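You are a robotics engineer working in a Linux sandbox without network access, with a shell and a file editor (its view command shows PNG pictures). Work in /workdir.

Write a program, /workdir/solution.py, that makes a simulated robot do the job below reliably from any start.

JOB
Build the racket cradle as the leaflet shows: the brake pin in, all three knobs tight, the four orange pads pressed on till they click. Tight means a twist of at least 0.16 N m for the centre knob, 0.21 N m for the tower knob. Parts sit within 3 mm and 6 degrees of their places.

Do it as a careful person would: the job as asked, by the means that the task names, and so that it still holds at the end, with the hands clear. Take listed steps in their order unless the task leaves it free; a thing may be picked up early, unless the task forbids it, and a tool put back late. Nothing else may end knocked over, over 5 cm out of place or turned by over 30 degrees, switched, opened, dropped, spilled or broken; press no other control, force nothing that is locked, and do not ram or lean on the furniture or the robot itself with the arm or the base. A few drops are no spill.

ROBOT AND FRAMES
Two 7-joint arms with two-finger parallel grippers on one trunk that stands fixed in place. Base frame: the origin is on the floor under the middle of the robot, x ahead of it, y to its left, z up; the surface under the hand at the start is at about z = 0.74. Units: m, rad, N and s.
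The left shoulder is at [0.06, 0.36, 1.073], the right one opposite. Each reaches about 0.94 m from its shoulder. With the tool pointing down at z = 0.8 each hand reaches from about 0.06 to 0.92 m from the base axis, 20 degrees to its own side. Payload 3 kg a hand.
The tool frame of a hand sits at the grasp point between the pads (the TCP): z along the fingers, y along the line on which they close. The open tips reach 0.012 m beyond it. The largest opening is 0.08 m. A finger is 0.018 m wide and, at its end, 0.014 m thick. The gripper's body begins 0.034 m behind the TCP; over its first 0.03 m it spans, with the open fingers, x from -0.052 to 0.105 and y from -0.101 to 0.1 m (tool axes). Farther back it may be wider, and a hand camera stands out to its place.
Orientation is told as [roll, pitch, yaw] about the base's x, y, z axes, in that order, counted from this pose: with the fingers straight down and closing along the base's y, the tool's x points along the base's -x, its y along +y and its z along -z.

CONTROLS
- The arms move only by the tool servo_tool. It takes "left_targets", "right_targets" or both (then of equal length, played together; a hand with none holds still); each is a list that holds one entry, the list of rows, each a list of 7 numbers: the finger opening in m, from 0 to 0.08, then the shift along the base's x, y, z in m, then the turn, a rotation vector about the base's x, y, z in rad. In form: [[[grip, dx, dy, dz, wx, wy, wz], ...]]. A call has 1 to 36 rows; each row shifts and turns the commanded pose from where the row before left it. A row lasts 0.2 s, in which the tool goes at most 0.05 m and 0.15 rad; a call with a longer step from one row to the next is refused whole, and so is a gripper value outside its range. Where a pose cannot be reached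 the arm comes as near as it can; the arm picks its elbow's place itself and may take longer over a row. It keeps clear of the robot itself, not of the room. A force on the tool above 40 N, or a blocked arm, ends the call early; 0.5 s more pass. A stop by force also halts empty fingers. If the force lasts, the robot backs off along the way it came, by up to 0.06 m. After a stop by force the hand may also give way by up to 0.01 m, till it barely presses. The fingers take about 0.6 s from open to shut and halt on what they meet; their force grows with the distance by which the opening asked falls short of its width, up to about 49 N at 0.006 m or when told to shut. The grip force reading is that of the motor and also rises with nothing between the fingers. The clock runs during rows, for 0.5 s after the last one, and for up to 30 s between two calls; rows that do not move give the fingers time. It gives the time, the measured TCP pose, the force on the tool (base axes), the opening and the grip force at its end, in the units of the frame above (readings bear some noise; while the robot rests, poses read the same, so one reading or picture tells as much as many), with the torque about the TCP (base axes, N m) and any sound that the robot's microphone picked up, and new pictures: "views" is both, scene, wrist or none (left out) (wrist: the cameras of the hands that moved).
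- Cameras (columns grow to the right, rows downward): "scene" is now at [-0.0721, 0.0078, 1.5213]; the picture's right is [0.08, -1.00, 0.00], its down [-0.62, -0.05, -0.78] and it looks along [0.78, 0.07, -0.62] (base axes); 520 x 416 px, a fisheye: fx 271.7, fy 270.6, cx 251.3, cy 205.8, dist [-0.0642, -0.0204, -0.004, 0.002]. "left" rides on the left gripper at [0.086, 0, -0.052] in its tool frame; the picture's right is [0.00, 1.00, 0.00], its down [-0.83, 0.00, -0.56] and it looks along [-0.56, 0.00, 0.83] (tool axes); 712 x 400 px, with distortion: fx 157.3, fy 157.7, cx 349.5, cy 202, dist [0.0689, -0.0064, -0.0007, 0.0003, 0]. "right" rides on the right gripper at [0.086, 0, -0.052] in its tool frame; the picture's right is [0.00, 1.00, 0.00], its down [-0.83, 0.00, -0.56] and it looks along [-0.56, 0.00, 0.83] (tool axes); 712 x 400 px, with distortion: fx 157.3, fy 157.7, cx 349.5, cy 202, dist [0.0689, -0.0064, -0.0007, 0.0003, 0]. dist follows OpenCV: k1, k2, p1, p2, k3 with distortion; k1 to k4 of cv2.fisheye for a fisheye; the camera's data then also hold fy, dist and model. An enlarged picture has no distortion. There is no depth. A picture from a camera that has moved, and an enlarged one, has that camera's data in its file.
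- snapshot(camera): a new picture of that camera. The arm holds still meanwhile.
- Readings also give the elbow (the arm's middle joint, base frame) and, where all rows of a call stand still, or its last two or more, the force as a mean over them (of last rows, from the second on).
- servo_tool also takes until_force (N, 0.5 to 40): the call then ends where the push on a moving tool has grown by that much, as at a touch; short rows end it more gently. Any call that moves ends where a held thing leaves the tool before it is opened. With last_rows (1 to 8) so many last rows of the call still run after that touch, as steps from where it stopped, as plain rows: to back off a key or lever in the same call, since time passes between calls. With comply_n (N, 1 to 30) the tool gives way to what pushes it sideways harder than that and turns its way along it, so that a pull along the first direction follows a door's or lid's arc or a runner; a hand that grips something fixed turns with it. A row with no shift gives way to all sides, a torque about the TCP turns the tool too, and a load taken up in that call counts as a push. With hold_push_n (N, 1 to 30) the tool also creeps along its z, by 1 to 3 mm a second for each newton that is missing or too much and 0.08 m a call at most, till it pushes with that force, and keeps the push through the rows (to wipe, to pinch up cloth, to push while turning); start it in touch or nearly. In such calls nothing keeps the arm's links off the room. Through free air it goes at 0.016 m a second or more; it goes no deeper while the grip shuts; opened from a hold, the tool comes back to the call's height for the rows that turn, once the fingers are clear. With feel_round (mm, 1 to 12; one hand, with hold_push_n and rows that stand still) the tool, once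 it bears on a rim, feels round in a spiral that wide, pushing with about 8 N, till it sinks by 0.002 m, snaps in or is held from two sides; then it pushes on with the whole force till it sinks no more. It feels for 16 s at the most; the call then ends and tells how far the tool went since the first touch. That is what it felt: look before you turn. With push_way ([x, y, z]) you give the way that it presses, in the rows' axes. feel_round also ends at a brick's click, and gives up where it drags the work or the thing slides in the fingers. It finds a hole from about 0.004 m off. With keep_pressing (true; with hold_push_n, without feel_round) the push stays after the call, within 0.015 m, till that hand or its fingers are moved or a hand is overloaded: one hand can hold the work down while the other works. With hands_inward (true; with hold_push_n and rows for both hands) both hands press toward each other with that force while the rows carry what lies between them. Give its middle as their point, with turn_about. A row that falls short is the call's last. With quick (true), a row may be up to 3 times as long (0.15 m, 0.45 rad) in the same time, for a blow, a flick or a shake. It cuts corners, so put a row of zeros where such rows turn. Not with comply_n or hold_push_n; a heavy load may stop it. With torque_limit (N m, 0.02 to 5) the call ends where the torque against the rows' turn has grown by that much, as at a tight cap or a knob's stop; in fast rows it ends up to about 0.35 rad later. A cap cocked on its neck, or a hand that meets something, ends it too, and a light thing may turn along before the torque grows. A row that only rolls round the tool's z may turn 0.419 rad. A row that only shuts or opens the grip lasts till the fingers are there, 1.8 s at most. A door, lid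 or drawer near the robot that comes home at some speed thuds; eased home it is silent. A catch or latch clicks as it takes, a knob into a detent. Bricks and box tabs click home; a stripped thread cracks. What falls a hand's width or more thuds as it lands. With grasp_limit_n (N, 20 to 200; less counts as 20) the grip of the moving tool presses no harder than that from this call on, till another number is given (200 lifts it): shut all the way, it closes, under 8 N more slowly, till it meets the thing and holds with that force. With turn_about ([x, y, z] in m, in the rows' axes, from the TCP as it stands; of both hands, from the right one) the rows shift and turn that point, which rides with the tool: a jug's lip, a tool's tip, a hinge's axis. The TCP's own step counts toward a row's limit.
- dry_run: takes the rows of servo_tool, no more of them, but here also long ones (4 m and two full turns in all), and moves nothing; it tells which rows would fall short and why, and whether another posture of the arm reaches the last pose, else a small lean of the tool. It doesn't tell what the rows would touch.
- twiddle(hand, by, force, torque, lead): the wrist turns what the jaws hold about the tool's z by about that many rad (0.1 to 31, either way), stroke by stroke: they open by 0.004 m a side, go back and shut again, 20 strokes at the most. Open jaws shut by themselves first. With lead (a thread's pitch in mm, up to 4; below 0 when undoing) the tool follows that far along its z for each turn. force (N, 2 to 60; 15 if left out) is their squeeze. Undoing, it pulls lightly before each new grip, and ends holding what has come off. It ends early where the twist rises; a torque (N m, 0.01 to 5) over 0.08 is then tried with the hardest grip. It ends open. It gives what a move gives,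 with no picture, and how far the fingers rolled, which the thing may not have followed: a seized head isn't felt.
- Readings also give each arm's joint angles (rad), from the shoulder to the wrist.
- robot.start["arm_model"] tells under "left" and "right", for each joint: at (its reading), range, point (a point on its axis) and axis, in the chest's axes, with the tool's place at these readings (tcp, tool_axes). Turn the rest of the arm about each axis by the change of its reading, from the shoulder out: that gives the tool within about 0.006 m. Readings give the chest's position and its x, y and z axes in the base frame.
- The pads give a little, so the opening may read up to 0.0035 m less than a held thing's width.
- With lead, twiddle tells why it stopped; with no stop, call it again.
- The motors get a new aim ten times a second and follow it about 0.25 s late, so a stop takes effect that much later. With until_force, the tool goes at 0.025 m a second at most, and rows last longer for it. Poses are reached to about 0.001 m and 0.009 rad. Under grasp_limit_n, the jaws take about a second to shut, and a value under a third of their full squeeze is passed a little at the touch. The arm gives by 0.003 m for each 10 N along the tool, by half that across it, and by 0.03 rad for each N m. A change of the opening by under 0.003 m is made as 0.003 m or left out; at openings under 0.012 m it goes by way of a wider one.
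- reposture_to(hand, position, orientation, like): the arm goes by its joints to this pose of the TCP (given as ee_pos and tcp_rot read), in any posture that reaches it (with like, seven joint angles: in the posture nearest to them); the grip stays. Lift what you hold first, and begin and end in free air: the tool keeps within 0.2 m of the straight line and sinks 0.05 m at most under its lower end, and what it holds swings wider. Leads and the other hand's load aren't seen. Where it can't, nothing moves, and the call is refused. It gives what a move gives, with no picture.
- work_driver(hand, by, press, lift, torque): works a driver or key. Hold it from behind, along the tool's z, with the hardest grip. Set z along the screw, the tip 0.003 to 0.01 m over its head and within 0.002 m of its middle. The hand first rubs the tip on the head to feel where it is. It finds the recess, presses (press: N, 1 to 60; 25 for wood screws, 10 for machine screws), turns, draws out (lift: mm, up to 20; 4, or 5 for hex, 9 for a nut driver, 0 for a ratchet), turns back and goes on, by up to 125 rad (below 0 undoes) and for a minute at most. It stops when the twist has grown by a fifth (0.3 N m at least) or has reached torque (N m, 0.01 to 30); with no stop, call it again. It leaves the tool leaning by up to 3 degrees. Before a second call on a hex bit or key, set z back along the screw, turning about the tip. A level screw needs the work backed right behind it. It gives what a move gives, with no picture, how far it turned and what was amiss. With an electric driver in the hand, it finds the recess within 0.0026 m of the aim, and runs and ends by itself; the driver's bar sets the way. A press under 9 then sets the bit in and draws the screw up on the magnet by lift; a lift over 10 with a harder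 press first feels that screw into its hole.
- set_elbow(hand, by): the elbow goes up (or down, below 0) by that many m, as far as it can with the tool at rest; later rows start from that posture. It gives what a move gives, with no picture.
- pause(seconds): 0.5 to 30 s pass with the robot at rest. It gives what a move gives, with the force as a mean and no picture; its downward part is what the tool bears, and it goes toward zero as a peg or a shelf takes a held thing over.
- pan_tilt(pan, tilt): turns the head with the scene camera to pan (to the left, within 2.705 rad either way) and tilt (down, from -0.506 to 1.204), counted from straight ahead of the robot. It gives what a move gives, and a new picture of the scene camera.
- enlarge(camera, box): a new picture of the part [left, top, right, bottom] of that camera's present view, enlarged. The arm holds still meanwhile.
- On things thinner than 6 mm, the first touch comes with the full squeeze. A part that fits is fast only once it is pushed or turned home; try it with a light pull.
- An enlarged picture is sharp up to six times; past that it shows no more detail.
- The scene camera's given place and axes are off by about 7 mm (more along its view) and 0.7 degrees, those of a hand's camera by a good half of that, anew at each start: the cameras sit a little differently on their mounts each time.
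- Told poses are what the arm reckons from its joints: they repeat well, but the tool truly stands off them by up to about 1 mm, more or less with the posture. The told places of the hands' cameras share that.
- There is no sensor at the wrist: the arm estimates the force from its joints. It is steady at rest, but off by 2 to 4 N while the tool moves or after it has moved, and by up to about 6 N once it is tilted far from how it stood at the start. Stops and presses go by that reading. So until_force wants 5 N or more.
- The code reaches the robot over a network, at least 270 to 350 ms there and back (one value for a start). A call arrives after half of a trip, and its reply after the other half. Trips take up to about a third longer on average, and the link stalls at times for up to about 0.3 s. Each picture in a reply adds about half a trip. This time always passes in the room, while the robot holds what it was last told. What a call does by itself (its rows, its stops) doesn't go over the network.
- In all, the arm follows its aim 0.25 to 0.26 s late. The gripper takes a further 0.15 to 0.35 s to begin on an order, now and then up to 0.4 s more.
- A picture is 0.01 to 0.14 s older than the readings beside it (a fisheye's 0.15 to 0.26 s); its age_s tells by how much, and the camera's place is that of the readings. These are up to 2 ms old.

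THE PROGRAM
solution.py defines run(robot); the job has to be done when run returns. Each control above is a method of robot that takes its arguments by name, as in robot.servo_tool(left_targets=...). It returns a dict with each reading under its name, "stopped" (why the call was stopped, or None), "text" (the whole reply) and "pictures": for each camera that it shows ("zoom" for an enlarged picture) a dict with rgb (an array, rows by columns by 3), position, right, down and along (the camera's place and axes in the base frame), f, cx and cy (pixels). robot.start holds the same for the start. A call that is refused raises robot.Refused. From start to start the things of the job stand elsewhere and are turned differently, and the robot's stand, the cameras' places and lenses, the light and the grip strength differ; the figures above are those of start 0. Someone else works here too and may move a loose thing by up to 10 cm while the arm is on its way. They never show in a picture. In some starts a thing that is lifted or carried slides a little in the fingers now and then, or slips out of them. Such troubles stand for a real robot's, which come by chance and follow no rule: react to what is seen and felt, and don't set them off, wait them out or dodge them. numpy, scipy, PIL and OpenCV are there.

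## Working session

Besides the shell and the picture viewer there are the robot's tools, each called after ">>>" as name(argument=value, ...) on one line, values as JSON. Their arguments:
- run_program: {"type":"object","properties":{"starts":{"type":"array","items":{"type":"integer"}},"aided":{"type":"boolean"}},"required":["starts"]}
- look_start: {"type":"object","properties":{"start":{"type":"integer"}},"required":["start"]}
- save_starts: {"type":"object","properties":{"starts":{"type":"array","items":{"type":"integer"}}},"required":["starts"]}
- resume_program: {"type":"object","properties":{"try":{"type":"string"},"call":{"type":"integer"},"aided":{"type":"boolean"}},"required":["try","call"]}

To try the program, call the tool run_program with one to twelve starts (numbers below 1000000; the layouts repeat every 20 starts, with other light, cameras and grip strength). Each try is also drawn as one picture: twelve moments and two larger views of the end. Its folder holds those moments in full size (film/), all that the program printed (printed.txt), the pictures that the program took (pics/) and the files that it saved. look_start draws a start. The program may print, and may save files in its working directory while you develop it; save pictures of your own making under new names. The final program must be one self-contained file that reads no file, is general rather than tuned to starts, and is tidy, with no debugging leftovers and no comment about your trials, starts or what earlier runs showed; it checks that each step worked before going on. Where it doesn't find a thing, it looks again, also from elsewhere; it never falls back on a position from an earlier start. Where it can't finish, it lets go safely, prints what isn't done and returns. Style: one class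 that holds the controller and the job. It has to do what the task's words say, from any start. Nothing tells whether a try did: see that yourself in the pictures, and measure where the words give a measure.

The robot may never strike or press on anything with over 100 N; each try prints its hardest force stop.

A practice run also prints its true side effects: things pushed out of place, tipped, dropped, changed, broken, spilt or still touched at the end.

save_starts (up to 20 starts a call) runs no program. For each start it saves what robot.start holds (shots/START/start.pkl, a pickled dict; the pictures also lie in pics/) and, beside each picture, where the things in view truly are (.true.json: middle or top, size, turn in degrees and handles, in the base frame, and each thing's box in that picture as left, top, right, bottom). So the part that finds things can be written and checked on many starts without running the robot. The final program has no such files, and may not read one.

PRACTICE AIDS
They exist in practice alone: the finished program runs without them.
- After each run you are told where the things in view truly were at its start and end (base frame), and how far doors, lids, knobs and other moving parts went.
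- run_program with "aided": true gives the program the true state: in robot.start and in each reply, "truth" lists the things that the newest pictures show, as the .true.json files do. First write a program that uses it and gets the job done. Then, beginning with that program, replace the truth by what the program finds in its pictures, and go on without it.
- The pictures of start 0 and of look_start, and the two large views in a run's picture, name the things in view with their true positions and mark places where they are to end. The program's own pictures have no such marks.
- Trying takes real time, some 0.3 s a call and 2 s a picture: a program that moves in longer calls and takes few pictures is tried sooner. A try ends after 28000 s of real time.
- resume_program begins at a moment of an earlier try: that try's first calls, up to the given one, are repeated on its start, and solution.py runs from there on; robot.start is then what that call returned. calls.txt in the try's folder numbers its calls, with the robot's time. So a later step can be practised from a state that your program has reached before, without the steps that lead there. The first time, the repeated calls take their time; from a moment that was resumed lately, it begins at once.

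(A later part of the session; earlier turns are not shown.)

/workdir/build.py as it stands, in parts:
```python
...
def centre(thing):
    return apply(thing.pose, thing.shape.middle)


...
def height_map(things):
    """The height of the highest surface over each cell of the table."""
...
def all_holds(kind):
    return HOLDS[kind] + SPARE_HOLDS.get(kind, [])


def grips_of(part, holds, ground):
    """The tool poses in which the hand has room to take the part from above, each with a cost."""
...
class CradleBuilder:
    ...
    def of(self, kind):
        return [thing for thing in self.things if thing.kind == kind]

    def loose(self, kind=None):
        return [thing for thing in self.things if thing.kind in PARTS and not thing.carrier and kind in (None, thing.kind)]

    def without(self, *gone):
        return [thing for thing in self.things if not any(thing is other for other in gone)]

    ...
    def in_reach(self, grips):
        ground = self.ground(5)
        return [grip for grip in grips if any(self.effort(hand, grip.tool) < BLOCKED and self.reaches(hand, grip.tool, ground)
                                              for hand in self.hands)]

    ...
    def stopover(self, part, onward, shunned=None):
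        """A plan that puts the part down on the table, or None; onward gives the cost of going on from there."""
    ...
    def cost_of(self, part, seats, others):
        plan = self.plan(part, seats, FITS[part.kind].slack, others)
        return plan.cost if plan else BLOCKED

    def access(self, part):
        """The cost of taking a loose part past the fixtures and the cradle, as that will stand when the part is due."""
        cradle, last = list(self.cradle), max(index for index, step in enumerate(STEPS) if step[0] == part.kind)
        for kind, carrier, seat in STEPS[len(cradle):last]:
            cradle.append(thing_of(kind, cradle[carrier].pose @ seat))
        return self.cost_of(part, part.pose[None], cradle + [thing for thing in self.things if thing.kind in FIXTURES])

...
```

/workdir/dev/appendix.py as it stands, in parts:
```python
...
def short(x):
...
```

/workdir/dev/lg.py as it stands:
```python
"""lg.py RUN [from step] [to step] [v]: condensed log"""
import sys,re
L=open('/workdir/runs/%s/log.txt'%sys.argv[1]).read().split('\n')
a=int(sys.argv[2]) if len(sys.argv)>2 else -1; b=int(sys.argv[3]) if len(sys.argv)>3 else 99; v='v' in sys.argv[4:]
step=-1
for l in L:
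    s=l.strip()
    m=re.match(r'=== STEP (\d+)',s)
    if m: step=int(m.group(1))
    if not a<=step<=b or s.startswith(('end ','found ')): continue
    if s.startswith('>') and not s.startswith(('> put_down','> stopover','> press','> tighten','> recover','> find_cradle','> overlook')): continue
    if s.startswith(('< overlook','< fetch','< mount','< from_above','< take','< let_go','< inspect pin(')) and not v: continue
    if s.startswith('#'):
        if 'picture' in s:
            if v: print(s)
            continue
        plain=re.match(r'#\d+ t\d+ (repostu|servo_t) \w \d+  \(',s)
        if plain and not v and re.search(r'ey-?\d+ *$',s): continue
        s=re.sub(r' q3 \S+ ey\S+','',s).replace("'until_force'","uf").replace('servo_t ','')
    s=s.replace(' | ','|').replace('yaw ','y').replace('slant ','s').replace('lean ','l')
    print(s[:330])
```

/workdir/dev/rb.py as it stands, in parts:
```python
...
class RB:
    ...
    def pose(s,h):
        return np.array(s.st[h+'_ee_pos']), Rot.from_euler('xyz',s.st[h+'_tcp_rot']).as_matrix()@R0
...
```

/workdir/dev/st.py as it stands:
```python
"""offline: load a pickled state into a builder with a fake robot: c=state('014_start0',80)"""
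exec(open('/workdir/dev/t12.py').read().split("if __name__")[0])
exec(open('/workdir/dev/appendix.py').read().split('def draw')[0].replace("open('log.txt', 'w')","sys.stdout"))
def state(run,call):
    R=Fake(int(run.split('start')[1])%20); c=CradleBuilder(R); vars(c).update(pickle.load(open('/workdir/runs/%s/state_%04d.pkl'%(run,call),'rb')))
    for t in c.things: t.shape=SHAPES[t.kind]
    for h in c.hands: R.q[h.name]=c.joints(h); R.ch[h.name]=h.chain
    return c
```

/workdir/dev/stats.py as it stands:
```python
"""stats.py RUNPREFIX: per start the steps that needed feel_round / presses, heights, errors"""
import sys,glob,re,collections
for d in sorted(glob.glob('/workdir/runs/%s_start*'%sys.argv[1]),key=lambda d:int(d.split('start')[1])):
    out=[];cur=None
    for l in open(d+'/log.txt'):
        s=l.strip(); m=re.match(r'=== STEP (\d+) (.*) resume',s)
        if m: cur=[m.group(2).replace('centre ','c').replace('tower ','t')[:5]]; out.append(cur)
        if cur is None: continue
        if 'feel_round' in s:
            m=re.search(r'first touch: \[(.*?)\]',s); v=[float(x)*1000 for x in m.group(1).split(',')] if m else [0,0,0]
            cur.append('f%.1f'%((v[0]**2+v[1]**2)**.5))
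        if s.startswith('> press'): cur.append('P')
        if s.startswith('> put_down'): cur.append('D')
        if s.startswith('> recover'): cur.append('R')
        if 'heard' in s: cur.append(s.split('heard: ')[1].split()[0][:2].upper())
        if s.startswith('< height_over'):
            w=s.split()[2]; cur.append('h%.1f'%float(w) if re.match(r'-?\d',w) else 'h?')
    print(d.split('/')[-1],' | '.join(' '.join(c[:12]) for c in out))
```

>>> run_program(starts=[13,1,10,11,12,15,17,18,19], aided=true)

```text
start 13: the program ran to its end; ended at 1980 s after 687 calls; force stops 0; side effects: none; picture: runs/027_start13/film.png
truly, at the start (base frame, m): cradle base middle [0.707, 0.061, 0.78], turned -108.0 degrees; thrust ring middle [0.852, -0.205, 0.752], turned 90.0 degrees; turntable bar middle [0.899, 0.112, 0.79], turned -93.0 degrees; brake pin middle [0.706, -0.202, 0.757], turned 25.0 degrees; tower block middle [0.778, -0.228, 0.773], turned -159.0 degrees; shoulder arm middle [0.873, 0.441, 0.776], turned -6.0 degrees; head support middle [0.667, 0.515, 0.775], turned -96.0 degrees; tower block middle [0.775, -0.289, 0.773], turned -168.0 degrees; shoulder arm middle [0.759, 0.452, 0.776], turned -6.0 degrees; head support middle [0.657, 0.411, 0.775], turned -96.0 degrees; centre knob middle [0.852, -0.14, 0.757], turned 90.0 degrees; tower knob middle [0.695, -0.13, 0.757], turned -137.0 degrees; shoulder pad middle [0.603, -0.191, 0.761], turned -6.0 degrees; shoulder pad middle [0.658, -0.195, 0.761], turned -121.0 degrees; tower knob middle [0.705, -0.255, 0.757], turned 90.0 degrees; shoulder pad middle [0.617, -0.257, 0.761], turned 10.0 degrees
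truly, at the end (base frame, m): cradle base middle [0.707, 0.061, 0.78], turned -108.0 degrees; thrust ring middle [0.707, 0.061, 0.784], turned 102.0 degrees; turntable bar middle [0.707, 0.06, 0.839], turned -109.0 degrees; brake pin middle [0.689, 0.009, 0.793], turned 26.0 degrees; tower block middle [0.756, 0.201, 0.826], turned -108.0 degrees; shoulder arm middle [0.665, -0.062, 0.879], turned -110.0 degrees; head support middle [0.753, 0.192, 0.888], turned 68.0 degrees; tower block middle [0.659, -0.08, 0.826], turned -112.0 degrees; shoulder arm middle [0.75, 0.183, 0.879], turned 71.0 degrees; head support middle [0.661, -0.071, 0.888], turned -110.0 degrees; centre knob middle [0.707, 0.061, 0.81], turned 102.0 degrees; tower knob middle [0.654, -0.091, 0.882], turned -121.0 degrees; shoulder pad middle [0.822, 0.121, 0.907], turned 44.0 degrees; shoulder pad middle [0.658, -0.195, 0.761], turned -121.0 degrees; tower knob middle [0.76, 0.211, 0.882], turned 85.0 degrees; shoulder pad middle [0.617, -0.257, 0.761], turned 9.0 degrees
ring: the fingers missed the ring; trying again
ring: the ring is not where it was; trying again
pad: no hand has room there; trying again
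pad: no hand has room there; trying again
pad: no hand has room there; trying again
pad: no hand has room there; trying again
pad: no hand has room there; trying again
pad: no hand has room there; trying again
pad: no hand has room there; trying again
pad: no hand has room there; trying again
Stopped: the pad could not be put on. Not done: pad, pad, pad, pad.
calls 687 clock 1980 cpu 111 MB 189

start 1: the program ran to its end; ended at 905 s after 370 calls; force stops 0; side effects: none; picture: runs/027_start1/film.png
truly, at the start (base frame, m): cradle base middle [0.577, 0.127, 0.78], turned 130.0 degrees; thrust ring middle [0.752, -0.205, 0.752], turned 90.0 degrees; turntable bar middle [0.775, 0.134, 0.79], turned -103.0 degrees; brake pin middle [0.537, -0.184, 0.757], turned -10.0 degrees; tower block middle [0.68, -0.149, 0.773], turned -90.0 degrees; shoulder arm middle [0.754, 0.459, 0.776], turned -1.0 degrees; head support middle [0.543, 0.518, 0.775], turned -91.0 degrees; tower block middle [0.596, -0.308, 0.773], turned -159.0 degrees; shoulder arm middle [0.639, 0.462, 0.776], turned -1.0 degrees; head support middle [0.541, 0.413, 0.775], turned -91.0 degrees; centre knob middle [0.691, -0.286, 0.757], turned 3.0 degrees; tower knob middle [0.521, -0.248, 0.757], turned -101.0 degrees; shoulder pad middle [0.528, -0.111, 0.761], turned -97.0 degrees; shoulder pad middle [0.622, -0.201, 0.761], turned -138.0 degrees; tower knob middle [0.759, -0.309, 0.757], turned 178.0 degrees; shoulder pad middle [0.529, -0.302, 0.761], turned 27.0 degrees
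truly, at the end (base frame, m): cradle base middle [0.577, 0.127, 0.78], turned 130.0 degrees; thrust ring middle [0.577, 0.128, 0.784], turned 106.0 degrees; turntable bar middle [0.577, 0.128, 0.839], turned -50.0 degrees; brake pin middle [0.542, 0.169, 0.792], turned 137.0 degrees; tower block middle [0.481, 0.242, 0.826], turned -50.0 degrees; shoulder arm middle [0.66, 0.03, 0.879], turned -50.0 degrees; head support middle [0.575, 0.754, 0.752], turned 114.0 degrees; tower block middle [0.673, 0.014, 0.826], turned 132.0 degrees; shoulder arm middle [0.495, 0.225, 0.879], turned 130.0 degrees; head support middle [0.489, 0.233, 0.889], turned 131.0 degrees; centre knob middle [0.577, 0.127, 0.81], turned -3.0 degrees; tower knob middle [0.521, -0.248, 0.757], turned -101.0 degrees; shoulder pad middle [0.528, -0.111, 0.761], turned -97.0 degrees; shoulder pad middle [0.622, -0.201, 0.761], turned -138.0 degrees; tower knob middle [0.759, -0.309, 0.757], turned 178.0 degrees; shoulder pad middle [0.529, -0.302, 0.761], turned 27.0 degrees
support: the support slipped out of the fingers; trying again
support: no way is found to take the support; trying again
support: no way is found to take the support; trying again
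support: no way is found to take the support; trying again
support: no way is found to take the support; trying again
support: no way is found to take the support; trying again
support: no way is found to take the support; trying again
support: no way is found to take the support; trying again
support: no way is found to take the support; trying again
Stopped: the support could not be put on. Not done: support, tower knob, tower knob, pad, pad, pad, pad.
calls 370 clock 905 cpu 70 MB 187

start 10: the program ran to its end; ended at 1878 s after 743 calls; force stops 0; side effects: none; picture: runs/027_start10/film.png
truly, at the start (base frame, m): cradle base middle [0.431, 0.084, 0.78], turned -117.0 degrees; thrust ring middle [0.592, -0.223, 0.752], turned -90.0 degrees; turntable bar middle [0.627, 0.117, 0.79], turned -78.0 degrees; brake pin middle [0.541, -0.282, 0.756], turned -16.0 degrees; tower block middle [0.475, -0.144, 0.773], turned -91.0 degrees; shoulder arm middle [0.586, 0.487, 0.776], turned 7.0 degrees; head support middle [0.369, 0.515, 0.775], turned -83.0 degrees; tower block middle [0.517, -0.211, 0.773], turned 4.0 degrees; shoulder arm middle [0.472, 0.473, 0.776], turned 7.0 degrees; head support middle [0.387, 0.365, 0.775], turned -9.0 degrees; centre knob middle [0.602, -0.14, 0.757], turned 90.0 degrees; tower knob middle [0.38, -0.17, 0.757], turned -113.0 degrees; shoulder pad middle [0.483, -0.086, 0.753], turned -24.0 degrees; shoulder pad middle [0.438, -0.211, 0.761], turned 91.0 degrees; tower knob middle [0.455, -0.255, 0.757], turned 90.0 degrees; shoulder pad middle [0.498, -0.299, 0.761], turned -87.0 degrees
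truly, at the end (base frame, m): cradle base middle [0.43, 0.084, 0.78], turned -117.0 degrees; thrust ring middle [0.43, 0.084, 0.784], turned -13.0 degrees; turntable bar middle [0.431, 0.084, 0.839], turned -118.0 degrees; brake pin middle [0.404, 0.036, 0.792], turned -12.0 degrees; tower block middle [0.36, -0.047, 0.826], turned -117.0 degrees; shoulder arm middle [0.492, 0.198, 0.879], turned 62.0 degrees; head support middle [0.365, -0.039, 0.888], turned -122.0 degrees; tower block middle [0.501, 0.215, 0.826], turned 62.0 degrees; shoulder arm middle [0.369, -0.03, 0.879], turned -119.0 degrees; head support middle [0.496, 0.208, 0.888], turned 58.0 degrees; centre knob middle [0.43, 0.084, 0.81], turned -13.0 degrees; tower knob middle [0.355, -0.057, 0.882], turned -142.0 degrees; shoulder pad middle [0.463, -0.041, 0.905], turned -142.0 degrees; shoulder pad middle [0.554, 0.127, 0.905], turned 117.0 degrees; tower knob middle [0.506, 0.225, 0.882], turned 82.0 degrees; shoulder pad middle [0.309, 0.043, 0.905], turned -57.0 degrees
arm: the arm has moved; trying again
support: the support has slid too far in the fingers; trying again
support: the support has slid too far in the fingers; trying again
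support: the support has slid too far in the fingers; trying again
The cradle is built.
calls 743 clock 1878 cpu 90 MB 191

start 11: the program ran to its end; ended at 1799 s after 673 calls; force stops 0; side effects: none; picture: runs/027_start11/film.png
truly, at the start (base frame, m): cradle base middle [0.597, 0.182, 0.78], turned -44.0 degrees; thrust ring middle [0.752, -0.205, 0.752], turned 90.0 degrees; turntable bar middle [0.81, 0.108, 0.79], turned -80.0 degrees; brake pin middle [0.69, -0.256, 0.757], turned -63.0 degrees; tower block middle [0.68, -0.149, 0.773], turned -90.0 degrees; shoulder arm middle [0.727, 0.478, 0.776], turned 8.0 degrees; head support middle [0.491, 0.611, 0.752], turned -171.0 degrees; tower block middle [0.547, -0.282, 0.773], turned -171.0 degrees; shoulder arm middle [0.613, 0.462, 0.776], turned 8.0 degrees; head support middle [0.524, 0.398, 0.775], turned -82.0 degrees; centre knob middle [0.732, -0.144, 0.757], turned -85.0 degrees; tower knob middle [0.623, -0.14, 0.757], turned -179.0 degrees; shoulder pad middle [0.473, -0.238, 0.753], turned 70.0 degrees; shoulder pad middle [0.58, -0.21, 0.761], turned -29.0 degrees; tower knob middle [0.631, -0.235, 0.757], turned 176.0 degrees; shoulder pad middle [0.609, -0.299, 0.761], turned -159.0 degrees
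truly, at the end (base frame, m): cradle base middle [0.597, 0.182, 0.78], turned -44.0 degrees; thrust ring middle [0.597, 0.182, 0.784], turned 137.0 degrees; turntable bar middle [0.598, 0.182, 0.839], turned -44.0 degrees; brake pin middle [0.637, 0.144, 0.792], turned 90.0 degrees; tower block middle [0.491, 0.286, 0.826], turned -47.0 degrees; shoulder arm middle [0.69, 0.092, 0.879], turned -46.0 degrees; head support middle [0.698, 0.084, 0.888], turned -46.0 degrees; tower block middle [0.704, 0.078, 0.826], turned 135.0 degrees; shoulder arm middle [0.505, 0.272, 0.879], turned 134.0 degrees; head support middle [0.498, 0.28, 0.888], turned 136.0 degrees; centre knob middle [0.597, 0.182, 0.81], turned -80.0 degrees; tower knob middle [0.483, 0.294, 0.882], turned 171.0 degrees; shoulder pad middle [0.729, 0.178, 0.906], turned 100.0 degrees; shoulder pad middle [0.466, 0.186, 0.905], turned -6.0 degrees; tower knob middle [0.712, 0.07, 0.882], turned 146.0 degrees; shoulder pad middle [0.603, 0.056, 0.906], turned -138.0 degrees
tower knob: the tower knob slipped out of the fingers; trying again
The cradle is built.
calls 673 clock 1799 cpu 75 MB 188

start 12: the program ran to its end; ended at 2007 s after 712 calls; force stops 0; side effects: none; picture: runs/027_start12/film.png
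truly, at the start (base frame, m): cradle base middle [0.623, 0.07, 0.78], turned 26.0 degrees; thrust ring middle [0.752, -0.205, 0.752], turned 90.0 degrees; turntable bar middle [0.811, 0.107, 0.79], turned -80.0 degrees; brake pin middle [0.706, -0.203, 0.757], turned -168.0 degrees; tower block middle [0.68, -0.149, 0.773], turned -90.0 degrees; shoulder arm middle [0.732, 0.49, 0.776], turned -4.0 degrees; head support middle [0.514, 0.567, 0.775], turned 67.0 degrees; tower block middle [0.66, -0.291, 0.773], turned -119.0 degrees; shoulder arm middle [0.617, 0.499, 0.776], turned -4.0 degrees; head support middle [0.517, 0.417, 0.775], turned -109.0 degrees; centre knob middle [0.741, -0.137, 0.757], turned 76.0 degrees; tower knob middle [0.595, -0.14, 0.757], turned -151.0 degrees; shoulder pad middle [0.685, -0.086, 0.753], turned 145.0 degrees; shoulder pad middle [0.591, -0.3, 0.761], turned 104.0 degrees; tower knob middle [0.592, -0.247, 0.757], turned -167.0 degrees; shoulder pad middle [0.533, -0.231, 0.761], turned 90.0 degrees
truly, at the end (base frame, m): cradle base middle [0.623, 0.07, 0.78], turned 26.0 degrees; thrust ring middle [0.623, 0.071, 0.784], turned 92.0 degrees; turntable bar middle [0.622, 0.071, 0.839], turned -153.0 degrees; brake pin middle [0.671, 0.095, 0.792], turned 55.0 degrees; tower block middle [0.755, 0.139, 0.826], turned 27.0 degrees; shoulder arm middle [0.507, 0.012, 0.879], turned -153.0 degrees; head support middle [0.746, 0.135, 0.888], turned 23.0 degrees; tower block middle [0.489, 0.002, 0.826], turned -150.0 degrees; shoulder arm middle [0.737, 0.13, 0.879], turned 27.0 degrees; head support middle [0.498, 0.007, 0.888], turned -155.0 degrees; centre knob middle [0.623, 0.07, 0.81], turned -42.0 degrees; tower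 knob middle [0.764, 0.144, 0.882], turned -147.0 degrees; shoulder pad middle [0.578, -0.051, 0.905], turned 144.0 degrees; shoulder pad middle [0.747, 0.036, 0.905], turned 131.0 degrees; tower knob middle [0.479, -0.002, 0.882], turned 174.0 degrees; shoulder pad middle [0.665, 0.192, 0.905], turned 123.0 degrees
pin: the pin has slid too far in the fingers; trying again
The cradle is built.
calls 712 clock 2007 cpu 87 MB 189

start 15: the program ran to its end; ended at 1889 s after 692 calls; force stops 0; side effects: none; picture: runs/027_start15/film.png
truly, at the start (base frame, m): cradle base middle [0.525, 0.22, 0.78], turned -98.0 degrees; thrust ring middle [0.702, -0.155, 0.752], turned 90.0 degrees; turntable bar middle [0.722, 0.176, 0.79], turned -108.0 degrees; brake pin middle [0.498, -0.189, 0.757], turned -50.0 degrees; tower block middle [0.63, -0.099, 0.773], turned -90.0 degrees; shoulder arm middle [0.685, 0.545, 0.776], turned 0.0 degrees; head support middle [0.456, 0.574, 0.775], turned 98.0 degrees; tower block middle [0.613, -0.166, 0.773], turned -77.0 degrees; shoulder arm middle [0.57, 0.545, 0.776], turned 0.0 degrees; head support middle [0.462, 0.485, 0.775], turned -87.0 degrees; centre knob middle [0.702, -0.09, 0.757], turned 90.0 degrees; tower knob middle [0.464, -0.136, 0.757], turned -59.0 degrees; shoulder pad middle [0.555, -0.051, 0.761], turned 143.0 degrees; shoulder pad middle [0.643, -0.258, 0.761], turned 37.0 degrees; tower knob middle [0.543, -0.194, 0.757], turned -95.0 degrees; shoulder pad middle [0.594, -0.281, 0.752], turned 177.0 degrees
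truly, at the end (base frame, m): cradle base middle [0.525, 0.22, 0.78], turned -98.0 degrees; thrust ring middle [0.525, 0.221, 0.784], turned 8.0 degrees; turntable bar middle [0.525, 0.221, 0.839], turned -99.0 degrees; brake pin middle [0.516, 0.166, 0.792], turned 90.0 degrees; tower block middle [0.547, 0.368, 0.826], turned -100.0 degrees; shoulder arm middle [0.506, 0.093, 0.879], turned -99.0 degrees; head support middle [0.546, 0.359, 0.888], turned 78.0 degrees; tower block middle [0.503, 0.074, 0.826], turned -100.0 degrees; shoulder arm middle [0.545, 0.348, 0.879], turned 81.0 degrees; head support middle [0.505, 0.082, 0.888], turned -102.0 degrees; centre knob middle [0.525, 0.22, 0.81], turned 66.0 degrees; tower knob middle [0.501, 0.063, 0.882], turned -106.0 degrees; shoulder pad middle [0.626, 0.3, 0.905], turned 156.0 degrees; shoulder pad middle [0.425, 0.141, 0.905], turned 75.0 degrees; tower knob middle [0.55, 0.379, 0.882], turned -109.0 degrees; shoulder pad middle [0.599, 0.113, 0.907], turned -43.0 degrees
centre knob: the centre knob has moved; trying again
Not done: a pad is on, but was not felt or heard to go home.
calls 692 clock 1889 cpu 82 MB 188

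start 17: the program ran to its end; ended at 835 s after 354 calls; force stops 0; side effects: none; picture: runs/027_start17/film.png
truly, at the start (base frame, m): cradle base middle [0.414, 0.001, 0.78], turned 114.0 degrees; thrust ring middle [0.552, -0.405, 0.752], turned 90.0 degrees; turntable bar middle [0.595, -0.103, 0.79], turned -94.0 degrees; brake pin middle [0.361, -0.405, 0.757], turned 136.0 degrees; tower block middle [0.48, -0.349, 0.773], turned -90.0 degrees; shoulder arm middle [0.537, 0.295, 0.776], turned 7.0 degrees; head support middle [0.343, 0.344, 0.775], turned -81.0 degrees; tower block middle [0.501, -0.508, 0.773], turned -90.0 degrees; shoulder arm middle [0.423, 0.281, 0.776], turned 7.0 degrees; head support middle [0.348, 0.195, 0.775], turned 94.0 degrees; centre knob middle [0.552, -0.34, 0.757], turned 90.0 degrees; tower knob middle [0.482, -0.437, 0.757], turned -67.0 degrees; shoulder pad middle [0.295, -0.286, 0.753], turned 74.0 degrees; shoulder pad middle [0.308, -0.414, 0.761], turned 83.0 degrees; tower knob middle [0.405, -0.455, 0.757], turned 90.0 degrees; shoulder pad middle [0.415, -0.414, 0.761], turned 86.0 degrees
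truly, at the end (base frame, m): cradle base middle [0.416, 0.0, 0.783], turned 113.0 degrees; thrust ring middle [0.416, 0.0, 0.788], turned 96.0 degrees; turntable bar middle [0.417, -0.002, 0.843], turned -67.0 degrees; brake pin middle [0.395, 0.051, 0.798], turned -39.0 degrees; tower block middle [0.358, 0.135, 0.837], turned -67.0 degrees; shoulder arm middle [0.537, 0.295, 0.776], turned 7.0 degrees; head support middle [0.343, 0.344, 0.775], turned -81.0 degrees; tower block middle [0.501, -0.508, 0.773], turned -90.0 degrees; shoulder arm middle [0.423, 0.281, 0.776], turned 7.0 degrees; head support middle [0.349, 0.196, 0.775], turned 95.0 degrees; centre knob middle [0.416, -0.001, 0.814], turned 121.0 degrees; tower knob middle [0.482, -0.437, 0.757], turned -67.0 degrees; shoulder pad middle [0.295, -0.286, 0.753], turned 74.0 degrees; shoulder pad middle [0.308, -0.414, 0.761], turned 83.0 degrees; tower knob middle [0.405, -0.455, 0.757], turned 90.0 degrees; shoulder pad middle [0.415, -0.414, 0.761], turned 86.0 degrees
block: no hand has room there; trying again
block: no hand has room there; trying again
block: no hand has room there; trying again
block: no hand has room there; trying again
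block: no hand has room there; trying again
block: no hand has room there; trying again
block: no hand has room there; trying again
block: no hand has room there; trying again
Stopped: the block could not be put on. Not done: block, block, arm, arm, support, support, tower knob, tower knob, pad, pad, pad, pad.
calls 354 clock 835 cpu 58 MB 173

start 18: the program ran to its end; ended at 2003 s after 739 calls; force stops 0; side effects: none; picture: runs/027_start18/film.png
truly, at the start (base frame, m): cradle base middle [0.568, 0.168, 0.78], turned 19.0 degrees; thrust ring middle [0.752, -0.205, 0.752], turned 90.0 degrees; turntable bar middle [0.772, 0.118, 0.79], turned 85.0 degrees; brake pin middle [0.55, -0.229, 0.757], turned 103.0 degrees; tower block middle [0.692, -0.204, 0.773], turned -98.0 degrees; shoulder arm middle [0.749, 0.46, 0.776], turned 0.0 degrees; head support middle [0.536, 0.512, 0.775], turned -90.0 degrees; tower block middle [0.67, -0.308, 0.773], turned -21.0 degrees; shoulder arm middle [0.634, 0.459, 0.776], turned 0.0 degrees; head support middle [0.547, 0.39, 0.775], turned 102.0 degrees; centre knob middle [0.752, -0.14, 0.757], turned 90.0 degrees; tower knob middle [0.605, -0.155, 0.757], turned 90.0 degrees; shoulder pad middle [0.598, -0.101, 0.761], turned 176.0 degrees; shoulder pad middle [0.532, -0.273, 0.761], turned -148.0 degrees; tower knob middle [0.606, -0.264, 0.757], turned -171.0 degrees; shoulder pad middle [0.629, -0.208, 0.761], turned 158.0 degrees
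truly, at the end (base frame, m): cradle base middle [0.568, 0.168, 0.78], turned 19.0 degrees; thrust ring middle [0.568, 0.168, 0.784], turned 99.0 degrees; turntable bar middle [0.568, 0.169, 0.839], turned 19.0 degrees; brake pin middle [0.62, 0.186, 0.793], turned -169.0 degrees; tower block middle [0.429, 0.119, 0.826], turned -161.0 degrees; shoulder arm middle [0.691, 0.212, 0.879], turned 19.0 degrees; head support middle [0.437, 0.122, 0.888], turned -164.0 degrees; tower block middle [0.709, 0.218, 0.826], turned -161.0 degrees; shoulder arm middle [0.447, 0.126, 0.879], turned -162.0 degrees; head support middle [0.7, 0.216, 0.888], turned 16.0 degrees; centre knob middle [0.568, 0.168, 0.81], turned 103.0 degrees; tower knob middle [0.719, 0.222, 0.882], turned 88.0 degrees; shoulder pad middle [0.685, 0.118, 0.905], turned -176.0 degrees; shoulder pad middle [0.507, 0.053, 0.906], turned -126.0 degrees; tower knob middle [0.417, 0.116, 0.882], turned -152.0 degrees; shoulder pad middle [0.453, 0.22, 0.906], turned -178.0 degrees
block: the block has slid too far in the fingers; trying again
support: the support slipped out of the fingers; trying again
support: the support is not where it was; trying again
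The cradle is built.
calls 739 clock 2003 cpu 116 MB 191

start 19: the program ran to its end; ended at 1869 s after 711 calls; force stops 0; side effects: none; picture: runs/027_start19/film.png
truly, at the start (base frame, m): cradle base middle [0.551, 0.199, 0.78], turned 95.0 degrees; thrust ring middle [0.652, -0.155, 0.752], turned 90.0 degrees; turntable bar middle [0.717, 0.163, 0.79], turned -82.0 degrees; brake pin middle [0.475, -0.235, 0.757], turned -73.0 degrees; tower block middle [0.581, -0.145, 0.773], turned -30.0 degrees; shoulder arm middle [0.634, 0.543, 0.776], turned 5.0 degrees; head support middle [0.489, 0.616, 0.775], turned 89.0 degrees; tower block middle [0.58, -0.209, 0.773], turned -90.0 degrees; shoulder arm middle [0.515, 0.461, 0.776], turned -170.0 degrees; head support middle [0.427, 0.474, 0.775], turned -85.0 degrees; centre knob middle [0.652, -0.09, 0.757], turned 90.0 degrees; tower knob middle [0.491, -0.134, 0.757], turned -85.0 degrees; shoulder pad middle [0.433, -0.077, 0.761], turned 90.0 degrees; shoulder pad middle [0.408, -0.128, 0.761], turned 60.0 degrees; tower knob middle [0.534, -0.225, 0.757], turned -173.0 degrees; shoulder pad middle [0.517, -0.083, 0.761], turned -22.0 degrees
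truly, at the end (base frame, m): cradle base middle [0.551, 0.199, 0.78], turned 95.0 degrees; thrust ring middle [0.551, 0.198, 0.784], turned 112.0 degrees; turntable bar middle [0.551, 0.2, 0.839], turned -85.0 degrees; brake pin middle [0.547, 0.254, 0.792], turned 123.0 degrees; tower block middle [0.539, 0.347, 0.826], turned -82.0 degrees; shoulder arm middle [0.54, 0.328, 0.879], turned 94.0 degrees; head support middle [0.539, 0.339, 0.888], turned 92.0 degrees; tower block middle [0.563, 0.052, 0.826], turned -86.0 degrees; shoulder arm middle [0.562, 0.071, 0.879], turned -85.0 degrees; head support middle [0.563, 0.06, 0.888], turned -88.0 degrees; centre knob middle [0.551, 0.199, 0.81], turned 112.0 degrees; tower knob middle [0.538, 0.359, 0.882], turned -114.0 degrees; shoulder pad middle [0.455, 0.287, 0.905], turned 123.0 degrees; shoulder pad middle [0.646, 0.113, 0.906], turned 80.0 degrees; tower knob middle [0.564, 0.04, 0.882], turned 180.0 degrees; shoulder pad middle [0.63, 0.3, 0.905], turned 9.0 degrees
arm: the arm slipped out of the fingers; trying again
The cradle is built.
calls 711 clock 1868 cpu 90 MB 188
```

```bash
cd /workdir; python dev/lg.py 027_start17 4 4 | grep -v "^< plan\|^> plan" | cut -c1-260 | head -70
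```

```text
=== STEP 4 block resume at call 282 cpu 51
< inspect block(480.2 -348.2 748.2|y90.3 l0.4) s0.79 block(480.3 -348.4 747.8|y90.4 l0.2) s0.79
#291 t729 r 9 {uf: 7.0} (480.2 -347.9 805.3|y90.1 s0.6) w46.0 F[1, -2, 2] Tz0.16
#292 t731 r 5 {uf: 7.0} (480.0 -348.3 795.5|y90.1 s0.5) w46.0 F[2, -1, -2] Tz0.26
#293 t733 r 1 {'grasp_limit_n': 200} (480.1 -348.3 795.6|y90.6 s0.5) w31.9 F[1, 0, -2] Tz0.23
< measure_grasp  (480.5 -347.8 746.9|y90.0 l0.7) in tool [-0.52 -0.86 48.67] [0.4 0.6 0.6]
< gauge_grasp  bias [-1.14 -0.01  0.99] in tool [ 0.61 -0.85 47.68]
#295 t735 r 5 {uf: 14} (480.3 -348.7 809.6|y90.5 s0.5) w31.9 F[1, 0, -3] Tz-0.01
TRUE block (346, 163, 963) y-66 t3
< track True bar(416.2 0.7 790.7|y113.4 l2.1) s0.81
TRUE block (357, 136, 944) y-66 t3
< measure_grasp  (356.6 137.2 919.3|y114.0 l2.5) in tool [ 0.48 -0.66 47.91] [0.1 0.6 0.1]
#302 t748 r 3 {uf: 7.0} (357.7 135.9 949.5|y113.7 s2.5) w31.9 F[1, -1, -2] Tz0.18
#303 t749 r 36 {uf: 7.0} (357.7 136.1 948.4|y113.6 s2.7) w31.9 F[2, 0, -2] Tz0.21 stopped in row 4 (right hand): TOUCH
#304 t766 r 2 {'hold_push_n': 8, 'feel_round': 4, 'push_way': [0, 0, -1]} (359.1 133.5 868.3|y113.3 s3.0) w31.9 F[0, 2, -2] Tz0.24  the right tool went since the first touch: [0.0012, -0.0023, -0.0803]
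< insert block(358.4 135.3 820.4|y113.1 l2.4) s0.79
TRUE block (358, 135, 837) y-67 t3; support (349, 196, 775) y95 t0
< track True bar(415.6 -0.6 790.7|y112.7 l2.1) s0.81
< track True bar(415.1 -1.1 790.7|y113.3 l2.1) s0.81
< height_over 3.37 block(357.1 136.8 811.3|y112.9 l3.1) s0.79
> press [357.6, 133.9, 861.3] 17 12
! RuntimeError no hand has room there
! RuntimeError no hand has room there
! RuntimeError no hand has room there
> recover
< track True bar(416.4 -0.5 790.7|y113.9 l2.1) s0.81
< track True bar(415.3 -1.0 790.7|y113.4 l2.1) s0.81
< track True bar(416.9 -1.6 790.7|y113.4 l2.1) s0.81
< height_over 3.13 block(358.3 135.6 811.1|y112.7 l3.1) s0.79
> press [359.3, 133.4, 861.0] 17 12
! RuntimeError no hand has room there
! RuntimeError no hand has room there
! RuntimeError no hand has room there
> recover
< track True bar(416.8 -1.0 790.7|y112.5 l2.1) s0.81
< track True bar(414.3 -1.5 790.7|y112.6 l2.1) s0.81
< height_over 3.47 block(357.5 136.9 811.4|y112.8 l3.1) s0.79
> press [358.5, 134.2, 861.4] 17 12
! RuntimeError no hand has room there
! RuntimeError no hand has room there
! RuntimeError no hand has room there
> recover
< track True bar(414.4 -1.2 790.7|y112.5 l2.1) s0.81
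< track True bar(415.0 -1.1 790.7|y113.3 l2.1) s0.81
< height_over 3.50 block(357.2 136.7 811.4|y112.9 l3.1) s0.79
> press [357.4, 133.9, 861.4] 17 12
! RuntimeError no hand has room there
! RuntimeError no hand has room there
! RuntimeError no hand has room there
> recover
< track True bar(412.8 -1.8 790.7|y112.7 l2.1) s0.81
< track True bar(414.9 -1.2 790.7|y113.3 l2.1) s0.81
< track True bar(416.9 -1.6 790.7|y113.4 l2.1) s0.81
< height_over 3.20 block(358.4 135.5 811.1|y112.8 l3.1) s0.79
> press [359.3, 133.4, 861.1] 17 12
! RuntimeError no hand has room there
! RuntimeError no hand has room there
! RuntimeError no hand has room there
> recover
< track True bar(417.1 -0.9 790.7|y112.6 l2.1) s0.81
< track True bar(415.9 -0.7 790.7|y113.1 l2.1) s0.81
< height_over 3.57 block(357.1 136.7 811.5|y112.9 l3.0) s0.79
> press [359.0, 134.5, 861.5] 17 12
! RuntimeError no hand has room there
! RuntimeError no hand has room there
! RuntimeError no hand has room there
> recover
< track True bar(418.2 0.3 790.7|y113.4 l2.1) s0.81
< track True bar(414.9 -1.1 790.7|y113.3 l2.1) s0.81
< height_over 3.41 block(357.0 136.8 811.3|y112.9 l3.1) s0.79
```

```bash
cd /workdir; grep -n "STEP\|TRUE.*base\|TRUE.*bar \|found" runs/027_start17/log.txt | sed 's/  */ /g' | cut -c1-200 | head -50
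```

```text
65: found base(417.8 1.0 740.0 | yaw 114.0 lean 0.0) s0.70
66: found left tray(445.5 282.7 740.0 | yaw 7.1 lean 0.0) s0.86
67: found right tray(445.1 -404.1 740.0 | yaw 0.1 lean 0.0) s0.69
68: found arm(455.8 283.9 747.8 | yaw 7.1 lean 0.0) s0.77
69: found arm(570.0 298.2 747.9 | yaw 7.1 lean 0.0) s0.76
70: found support(348.0 322.8 748.0 | yaw -81.1 lean 0.0) s0.79
71: found support(347.9 214.9 747.9 | yaw 94.7 lean 0.0) s0.75
72: found block(503.9 -509.1 740.2 | yaw 89.8 lean 0.0) s0.88
73: found block(480.1 -348.7 747.9 | yaw 90.2 lean 0.0) s0.79
74: found centre knob(552.3 -339.3 747.9 | yaw -0.4 lean 0.0) s0.81
75: found pad(415.2 -413.8 748.0 | yaw 22.2 lean 0.0) s0.83
76: found pad(352.0 -329.4 747.9 | yaw -8.1 lean 0.0) s0.72
77: found pad(294.9 -285.3 740.1 | yaw 0.1 lean 0.0) s0.70
78: found tower knob(405.4 -454.8 747.9 | yaw 0.2 lean 0.0) s0.83
79: found tower knob(482.5 -436.9 747.9 | yaw 24.9 lean 0.0) s0.73
80: found ring(552.1 -404.2 748.1 | yaw -2.1 lean 0.0) s0.82
81: found pin(344.2 -427.6 757.0 | yaw 140.1 lean 90.0) s0.53
82: found bar(594.0 -101.9 740.0 | yaw 85.9 lean 0.1) s0.74
83: found leaflet(697.7 -183.3 740.0 | yaw -2.1 lean 0.0) s0.97
90: === STEP 0 ring resume at call 37 cpu 20
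151: === STEP 1 bar resume at call 62 cpu 23
175: TRUE bar (596, -102, 790) y-94 t0
186: TRUE bar (507, 10, 954) y-66 t0
192: TRUE bar (415, -2, 890) y-66 t0
207: TRUE bar (415, -2, 840) y-66 t4; ring (414, 1, 785) y96 t1
222: === STEP 2 pin resume at call 92 cpu 29
371: TRUE bar (415, -1, 840) y-66 t4; ring (414, 2, 785) y96 t1; support (348, 196, 775) y94 t0; pin (392, 52, 796) y-21 t2
445: === STEP 3 centre knob resume at call 198 cpu 45
577: TRUE ring (416, 0, 788) y96 t3; base (416, 0, 783) y113 t2; knob (416, -1, 814) y121 t2; pin (395, 51, 798) y-39 t2; bar (417, -2, 843) y-67 t3; support (349, 196, 775) y95 t1
591: === STEP 4 block resume at call 282 cpu 51
```

View /workdir/runs/027_start17/film.png

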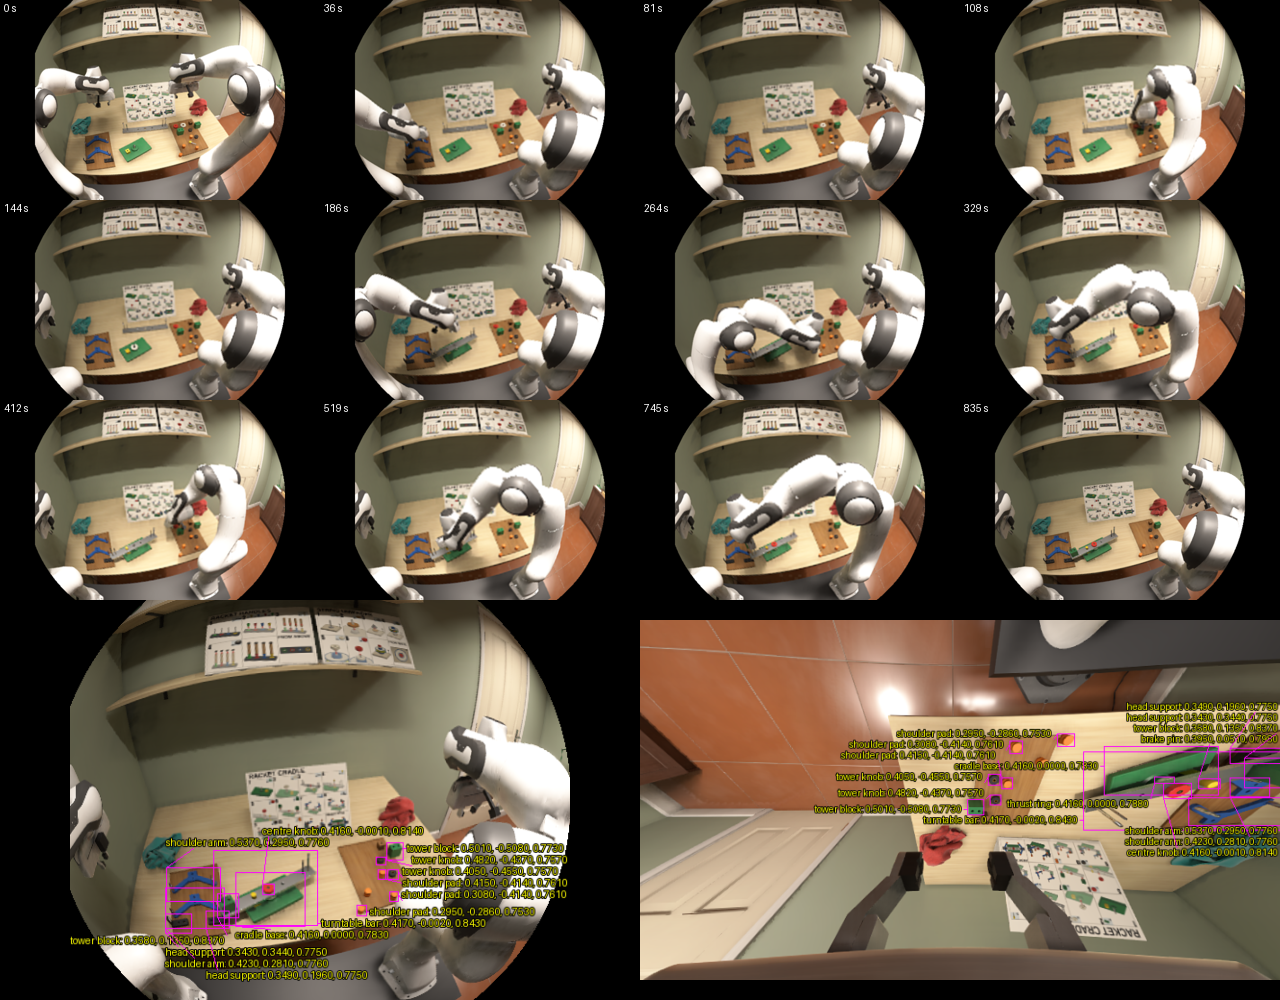

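```bash
cd /workdir; sed -n '90,105p;151,172p' runs/027_start17/log.txt | sed 's/^ *//' | cut -c1-200 | grep -v "^#"; cat > /tmp/c17.py <<'E'
exec(open('/workdir/dev/st.py').read())
c=state('027_start17',62)
for p in c.of('support'):
    print(short(p),'access',c.access(p),'now',c.cost_of(p,p.pose[None],c.without(*c.loose())))
    G=grips_of(p,all_holds(p.kind),height_map(c.without(p))); print(len(G),len(c.in_reach(G)), short(c.stopover(p,c.access,centre(c.base))))
E
python /tmp/c17.py
```

```text
=== STEP 0 ring resume at call 37 cpu 20
> clear_site
> fetch ring base(413.9 1.4 740.0 | yaw 113.9 lean 0.0) s0.70 (0.0 0.0 40.0 | yaw 0.0 lean 0.0)
> search ring
> inspect right ring(552.1 -404.2 748.1 | yaw -2.1 lean 0.0) s0.82
> notice rec [ring]
< inspect ring(552.0 -404.8 748.0 | yaw 0.7 lean 0.1) s0.88 ring(552.0 -404.8 748.1 | yaw -1.5 lean 0.0) s0.87 
> take ring(552.0 -404.8 748.0 | yaw 0.7 lean 0.1) s0.88 plan[right c0.60 take(552.0 -404.8 761.2 | yaw -29.3 slant 0.1) w46 o60 early0.0 seat(413.9 1.4 780.0 | yaw 8.9 lean 0.0)]
> grip ring(552.0 -404.8 748.0 | yaw 0.7 lean 0.1) s0.88 plan[right c0.60 take(552.0 -404.8 761.2 | yaw -29.3 slant 0.1) w46 o60 early0.0 seat(413.9 1.4 780.0 | yaw 8.9 lean 0.0)]
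=== STEP 1 bar resume at call 62 cpu 23
> clear_site
> fetch bar base(413.7 1.4 740.0 | yaw 114.0 lean 0.0) s0.70 (0.0 0.0 49.0 | yaw 0.0 lean 0.0)
> search bar
> inspect right bar(594.0 -101.9 740.0 | yaw 85.9 lean 0.1) s0.74
> notice rec [bar]
< inspect bar(594.1 -102.3 741.3 | yaw 85.7 lean 0.4) s0.81 bar(594.1 -102.2 738.9 | yaw 85.7 lean 0.2) s0.81 cpu 3.7
> take bar(594.1 -102.3 741.3 | yaw 85.7 lean 0.4) s0.81 plan[left c1.47 take(592.2 -127.2 754.8 | yaw -94.3 slant 11.5) w45 o59 early0.0 seat(413.7 1.4 789.0 | yaw 114.0 lean 0.0)]
> grip bar(594.1 -102.3 741.3 | yaw 85.7 lean 0.4) s0.81 plan[left c1.47 take(592.2 -127.2 754.8 | yaw -94.3 slant 11.5) w45 o59 early0.0 seat(413.7 1.4 789.0 | yaw 114.0 lean 0.0)]
> park right
> gauge_grasp left
support(348.0 322.8 748.0 | yaw -81.1 lean 0.0) s0.79 access 0.752771407942249 now 0.752771407942249
47 34 plan[right c2.06 take(344.8 343.1 766.7 | yaw 8.9 slant 0.0) w69 o80 early0.0 seat(369.6 286.1 748.0 | yaw 30.0 lean 0.0)]
support(347.9 214.9 747.9 | yaw 94.7 lean 0.0) s0.75 access 1.7671341085239658 now 0.4578203063942908
53 51 plan[right c0.91 take(347.9 214.9 761.2 | yaw 94.7 slant 0.0) w26 o40 early0.0 seat(609.6 146.1 740.0 | yaw 30.0 lean 0.0)]
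```

```bash
cd /workdir; python dev/stats.py 027 | sed 's/.*suppo [^|]*| \(tknob\)/\1/' | cut -c1-260;  python dev/lg.py 027_start15 12 16 | grep -v "track\|^> press\|inspect\|gauge" | cut -c1-200 | awk '/STEP 15/,0' | head -50
```

```text
027_start1 ring h0.4 | bar h-0.1 | pin h-0.6 | cknob h7.2 h-0.6 | block h-3.0 | block h-1.3 | arm f1.8 h-1.7 | arm h-0.3 | suppo TH R h1.4 | suppo R R R R R R R R R
tknob f0.4 h7.3 h-0.4 | tknob f1.1 h6.0 h-1.2 | pad f1.9 h1.3 P SN h0.3 | pad f2.0 h1.9 P h1.9 P SN h0.7 | pad h1.7 P h1.2 P SN h0.2 | pad h1.7 P SN h0.6
tknob h6.3 h0.2 | tknob R h6.8 h-0.8 | pad f1.6 h0.8 P SN h-0.2 | pad h2.0 P SN h0.5 | pad h2.1 P SN h1.0 | pad f3.0 h1.5 P SN h0.6
tknob h6.3 h-1.1 | tknob h6.0 h-0.7 | pad h1.5 P h2.1 P SN h1.1 | pad f2.4 SN h-0.5 | pad h0.6 P SN h-0.3 | pad h1.5 P h1.7 P SN h0.2
tknob D f3.9 h6.7 h-0.7 | tknob h5.8 h-1.9 | pad f3.3 h0.3 P R h0.3 P R h0.4 P R h0.5
tknob h5.6 h0.5 | tknob f3.3 h5.9 h0.2 | pad f4.4 h0.9 P SN h0.3 | pad f1.3 h2.1 P SN h-0.2 | pad h0.8 P SN h-0.3 | pad h1.0 P h0.8 P h0.6 P h0.7 P h0.5 P h0.8
027_start17 ring h0.2 | bar h1.7 | pin D D h3.2 P h3.1 P h3.2 P h3.2 | cknob f0.8 h6.5 h1.4 | block f2.6 h3.4 P R h3.1 P R h3.5 P R h3.5
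tknob f1.5 h6.3 h0.1 | tknob h5.4 h-0.3 | pad f5.3 h? h1.8 P h1.8 P SN h0.5 | pad h1.3 P SN h0.2 | pad h0.8 P SN h-0.6 | pad h1.7 P SN h0.2
tknob f3.5 h7.0 h-0.4 | tknob h5.8 h-0.5 | pad h0.9 P SN h-0.4 | pad f4.0 SN h-0.2 | pad f4.9 f2.5 h1.3 P SN h0.2 | pad f2.9 h1.3 P SN h-0.0
=== STEP 15 pad resume at call 622 cpu 77
#630 t1736 r 9 {uf: 7.0} (593.8 -283.5 763.8|y86.4 s0.3) w37.9 F[-2, 1, -1] Tz0.19
#631 t1738 r 5 {uf: 7.0} (593.9 -283.5 753.7|y86.4 s0.1) w37.9 F[-1, 3, -2] Tz0.28
#632 t1740 r 1 {'grasp_limit_n': 20} (593.6 -283.4 753.6|y86.4 s0.1) w20.8 F[-1, 1, -2] Tz0.24
TRUE pad (594, -281, 752) y176 t90
< measure_grasp  (594.7 -265.8 750.4|y-3.5 l89.6) in tool [-1.761e+01  1.000e-02  3.140e+00] [-67.7 -70.   67.9]
#634 t1743 r 5 {uf: 14} (593.8 -283.4 767.9|y86.4 s0.1) w20.8 F[-3, 1, -2] Tz-0.01
TRUE pad (599, 114, 961) y-41 t0
TRUE pad (598, 112, 942) y-42 t0
< measure_grasp  (597.8 113.0 929.0|y-145.4 l0.5) in tool [-15.93   0.12   3.28] [-68.1 -69.9  67.4]
#641 t1756 r 3 {uf: 7.0} (600.0 109.2 928.7|y-57.4 s90.0) w22.3 F[-3, 2, 0] Tz0.15
#642 t1758 r 10 {uf: 7.0} (599.4 109.4 909.4|y-57.7 s90.3) w22.6 F[-2, 2, -1] Tz0.16
< insert pad(597.6 112.2 893.5|y-145.8 l0.2) s0.60 cpu 1.1
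TRUE pad (598, 111, 907) y-42 t0
< height_over 1.00 pad(597.8 111.2 893.2|y-146.6 l0.8) s0.60
#651 t1781 r 3 {uf: 7.0} (597.8 111.5 934.4|y44.7 s0.4) w0.0 F[-2, 0, 1] Tz0.24
#652 t1786 r 20 {uf: 27} (601.1 112.0 929.0|y45.0 s0.7) w0.0 F[0, -3, 22] Tz0.16
TRUE pad (626, 300, 905) y156 t0; block (547, 367, 826) y-100 t0; support (505, 82, 888) y-102 t0; arm (545, 348, 879) y81 t0; knob (501, 62, 882) y-106 t0; pad (599, 112, 907) y-41 t0; ring (526, 221
< height_over 0.78 pad(598.8 112.3 893.2|y-144.0 l0.6) s0.60
#657 t1798 r 3 {uf: 7.0} (599.5 113.6 934.9|y45.0 s0.3) w0.0 F[-2, 3, -1] Tz0.20
#658 t1803 r 21 {uf: 33} (602.1 113.5 929.1|y44.9 s0.7) w0.0 F[-1, -2, 21] Tz0.17
TRUE block (504, 74, 826) y-100 t0; arm (508, 92, 879) y-99 t0; knob (502, 62, 882) y-106 t0; ring (525, 221, 784) y9 t0; pad (600, 113, 907) y-41 t0; pad (625, 301, 905) y156 t0; pin (516, 166, 793) 
< height_over 0.63 pad(599.4 113.0 893.0|y-142.6 l0.6) s0.60
#663 t1816 r 3 {uf: 7.0} (600.1 113.8 934.8|y44.8 s0.3) w0.0 F[-1, 2, 0] Tz0.07
#664 t1821 r 21 {uf: 39} (603.8 113.6 929.0|y44.6 s0.5) w0.0 F[1, -3, 22] Tz0.21
TRUE support (507, 82, 888) y-102 t0; pad (625, 301, 906) y157 t0; pin (517, 166, 793) y90 t1; block (505, 74, 826) y-99 t0; bar (525, 221, 839) y-98 t0; pad (427, 140, 905) y76 t0; knob (503, 62, 882
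< height_over 0.66 pad(599.8 113.7 893.1|y-138.2 l0.5) s0.60
#669 t1833 r 3 {uf: 7.0} (600.5 113.8 934.4|y44.8 s0.2) w0.0 F[-2, 1, -2] Tz0.20
#670 t1838 r 21 {uf: 39} (603.4 113.3 928.8|y44.6 s0.7) w0.0 F[-2, -3, 23] Tz0.22
TRUE knob (504, 62, 882) y-105 t0; support (543, 359, 888) y79 t0; support (507, 82, 888) y-101 t0; arm (509, 92, 879) y-98 t0; block (506, 74, 826) y-99 t0; arm (542, 349, 879) y82 t0; pad (427, 140,
< height_over 0.47 pad(600.4 113.9 892.8|y-141.6 l0.5) s0.60
#675 t1850 r 3 {uf: 7.0} (601.4 114.0 934.9|y45.0 s0.1) w0.0 F[-2, 0, -1] Tz0.30
#676 t1856 r 22 {uf: 39} (604.9 114.1 928.8|y44.9 s0.9) w0.0 F[-1, -2, 24] Tz0.20
TRUE block (543, 368, 826) y-99 t0; arm (510, 92, 879) y-98 t0; support (542, 360, 888) y80 t0; bar (525, 221, 839) y-97 t0; support (508, 82, 888) y-101 t0; ring (525, 221, 784) y10 t0; knob (546, 37
< height_over 0.78 pad(601.0 114.5 893.0|y-136.0 l0.6) s0.60
< secure pad(601.0 114.5 893.0|y-136.0 l0.6) s0.60 cpu 2.1
> find_cradle right
#684 t1874 r 9 {uf: 7.0} (504.5 63.0 891.7|y90.1 s0.3) w47.1 F[-3, 1, -1] Tz0.17
#685 t1876 r 1 {'grasp_limit_n': 20} (504.7 63.2 892.1|y90.1 s0.2) w30.3 F[-2, 1, -1] Tz0.24
#686 t1877 r 3 {uf: 15} (501.0 63.8 892.1|y88.8 s0.1) w30.3 F[-2, 1, 0] Tz0.34
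#687 t1879 r 1 {'grasp_limit_n': 200} (501.0 63.8 892.1|y88.8 s0.1) w47.3 F[-1, 2, -1] Tz0.22
> find_cradle right
TRUE ring (525, 221, 784) y8 t0; bar (525, 221, 839) y-99 t0; pad (599, 113, 907) y-43 t0; block (547, 368, 826) y-100 t0; pad (425, 141, 905) y75 t0; arm (506, 93, 879) y-99 t0; knob (501, 63, 882) y
< square_bar  cpu 1.4
```

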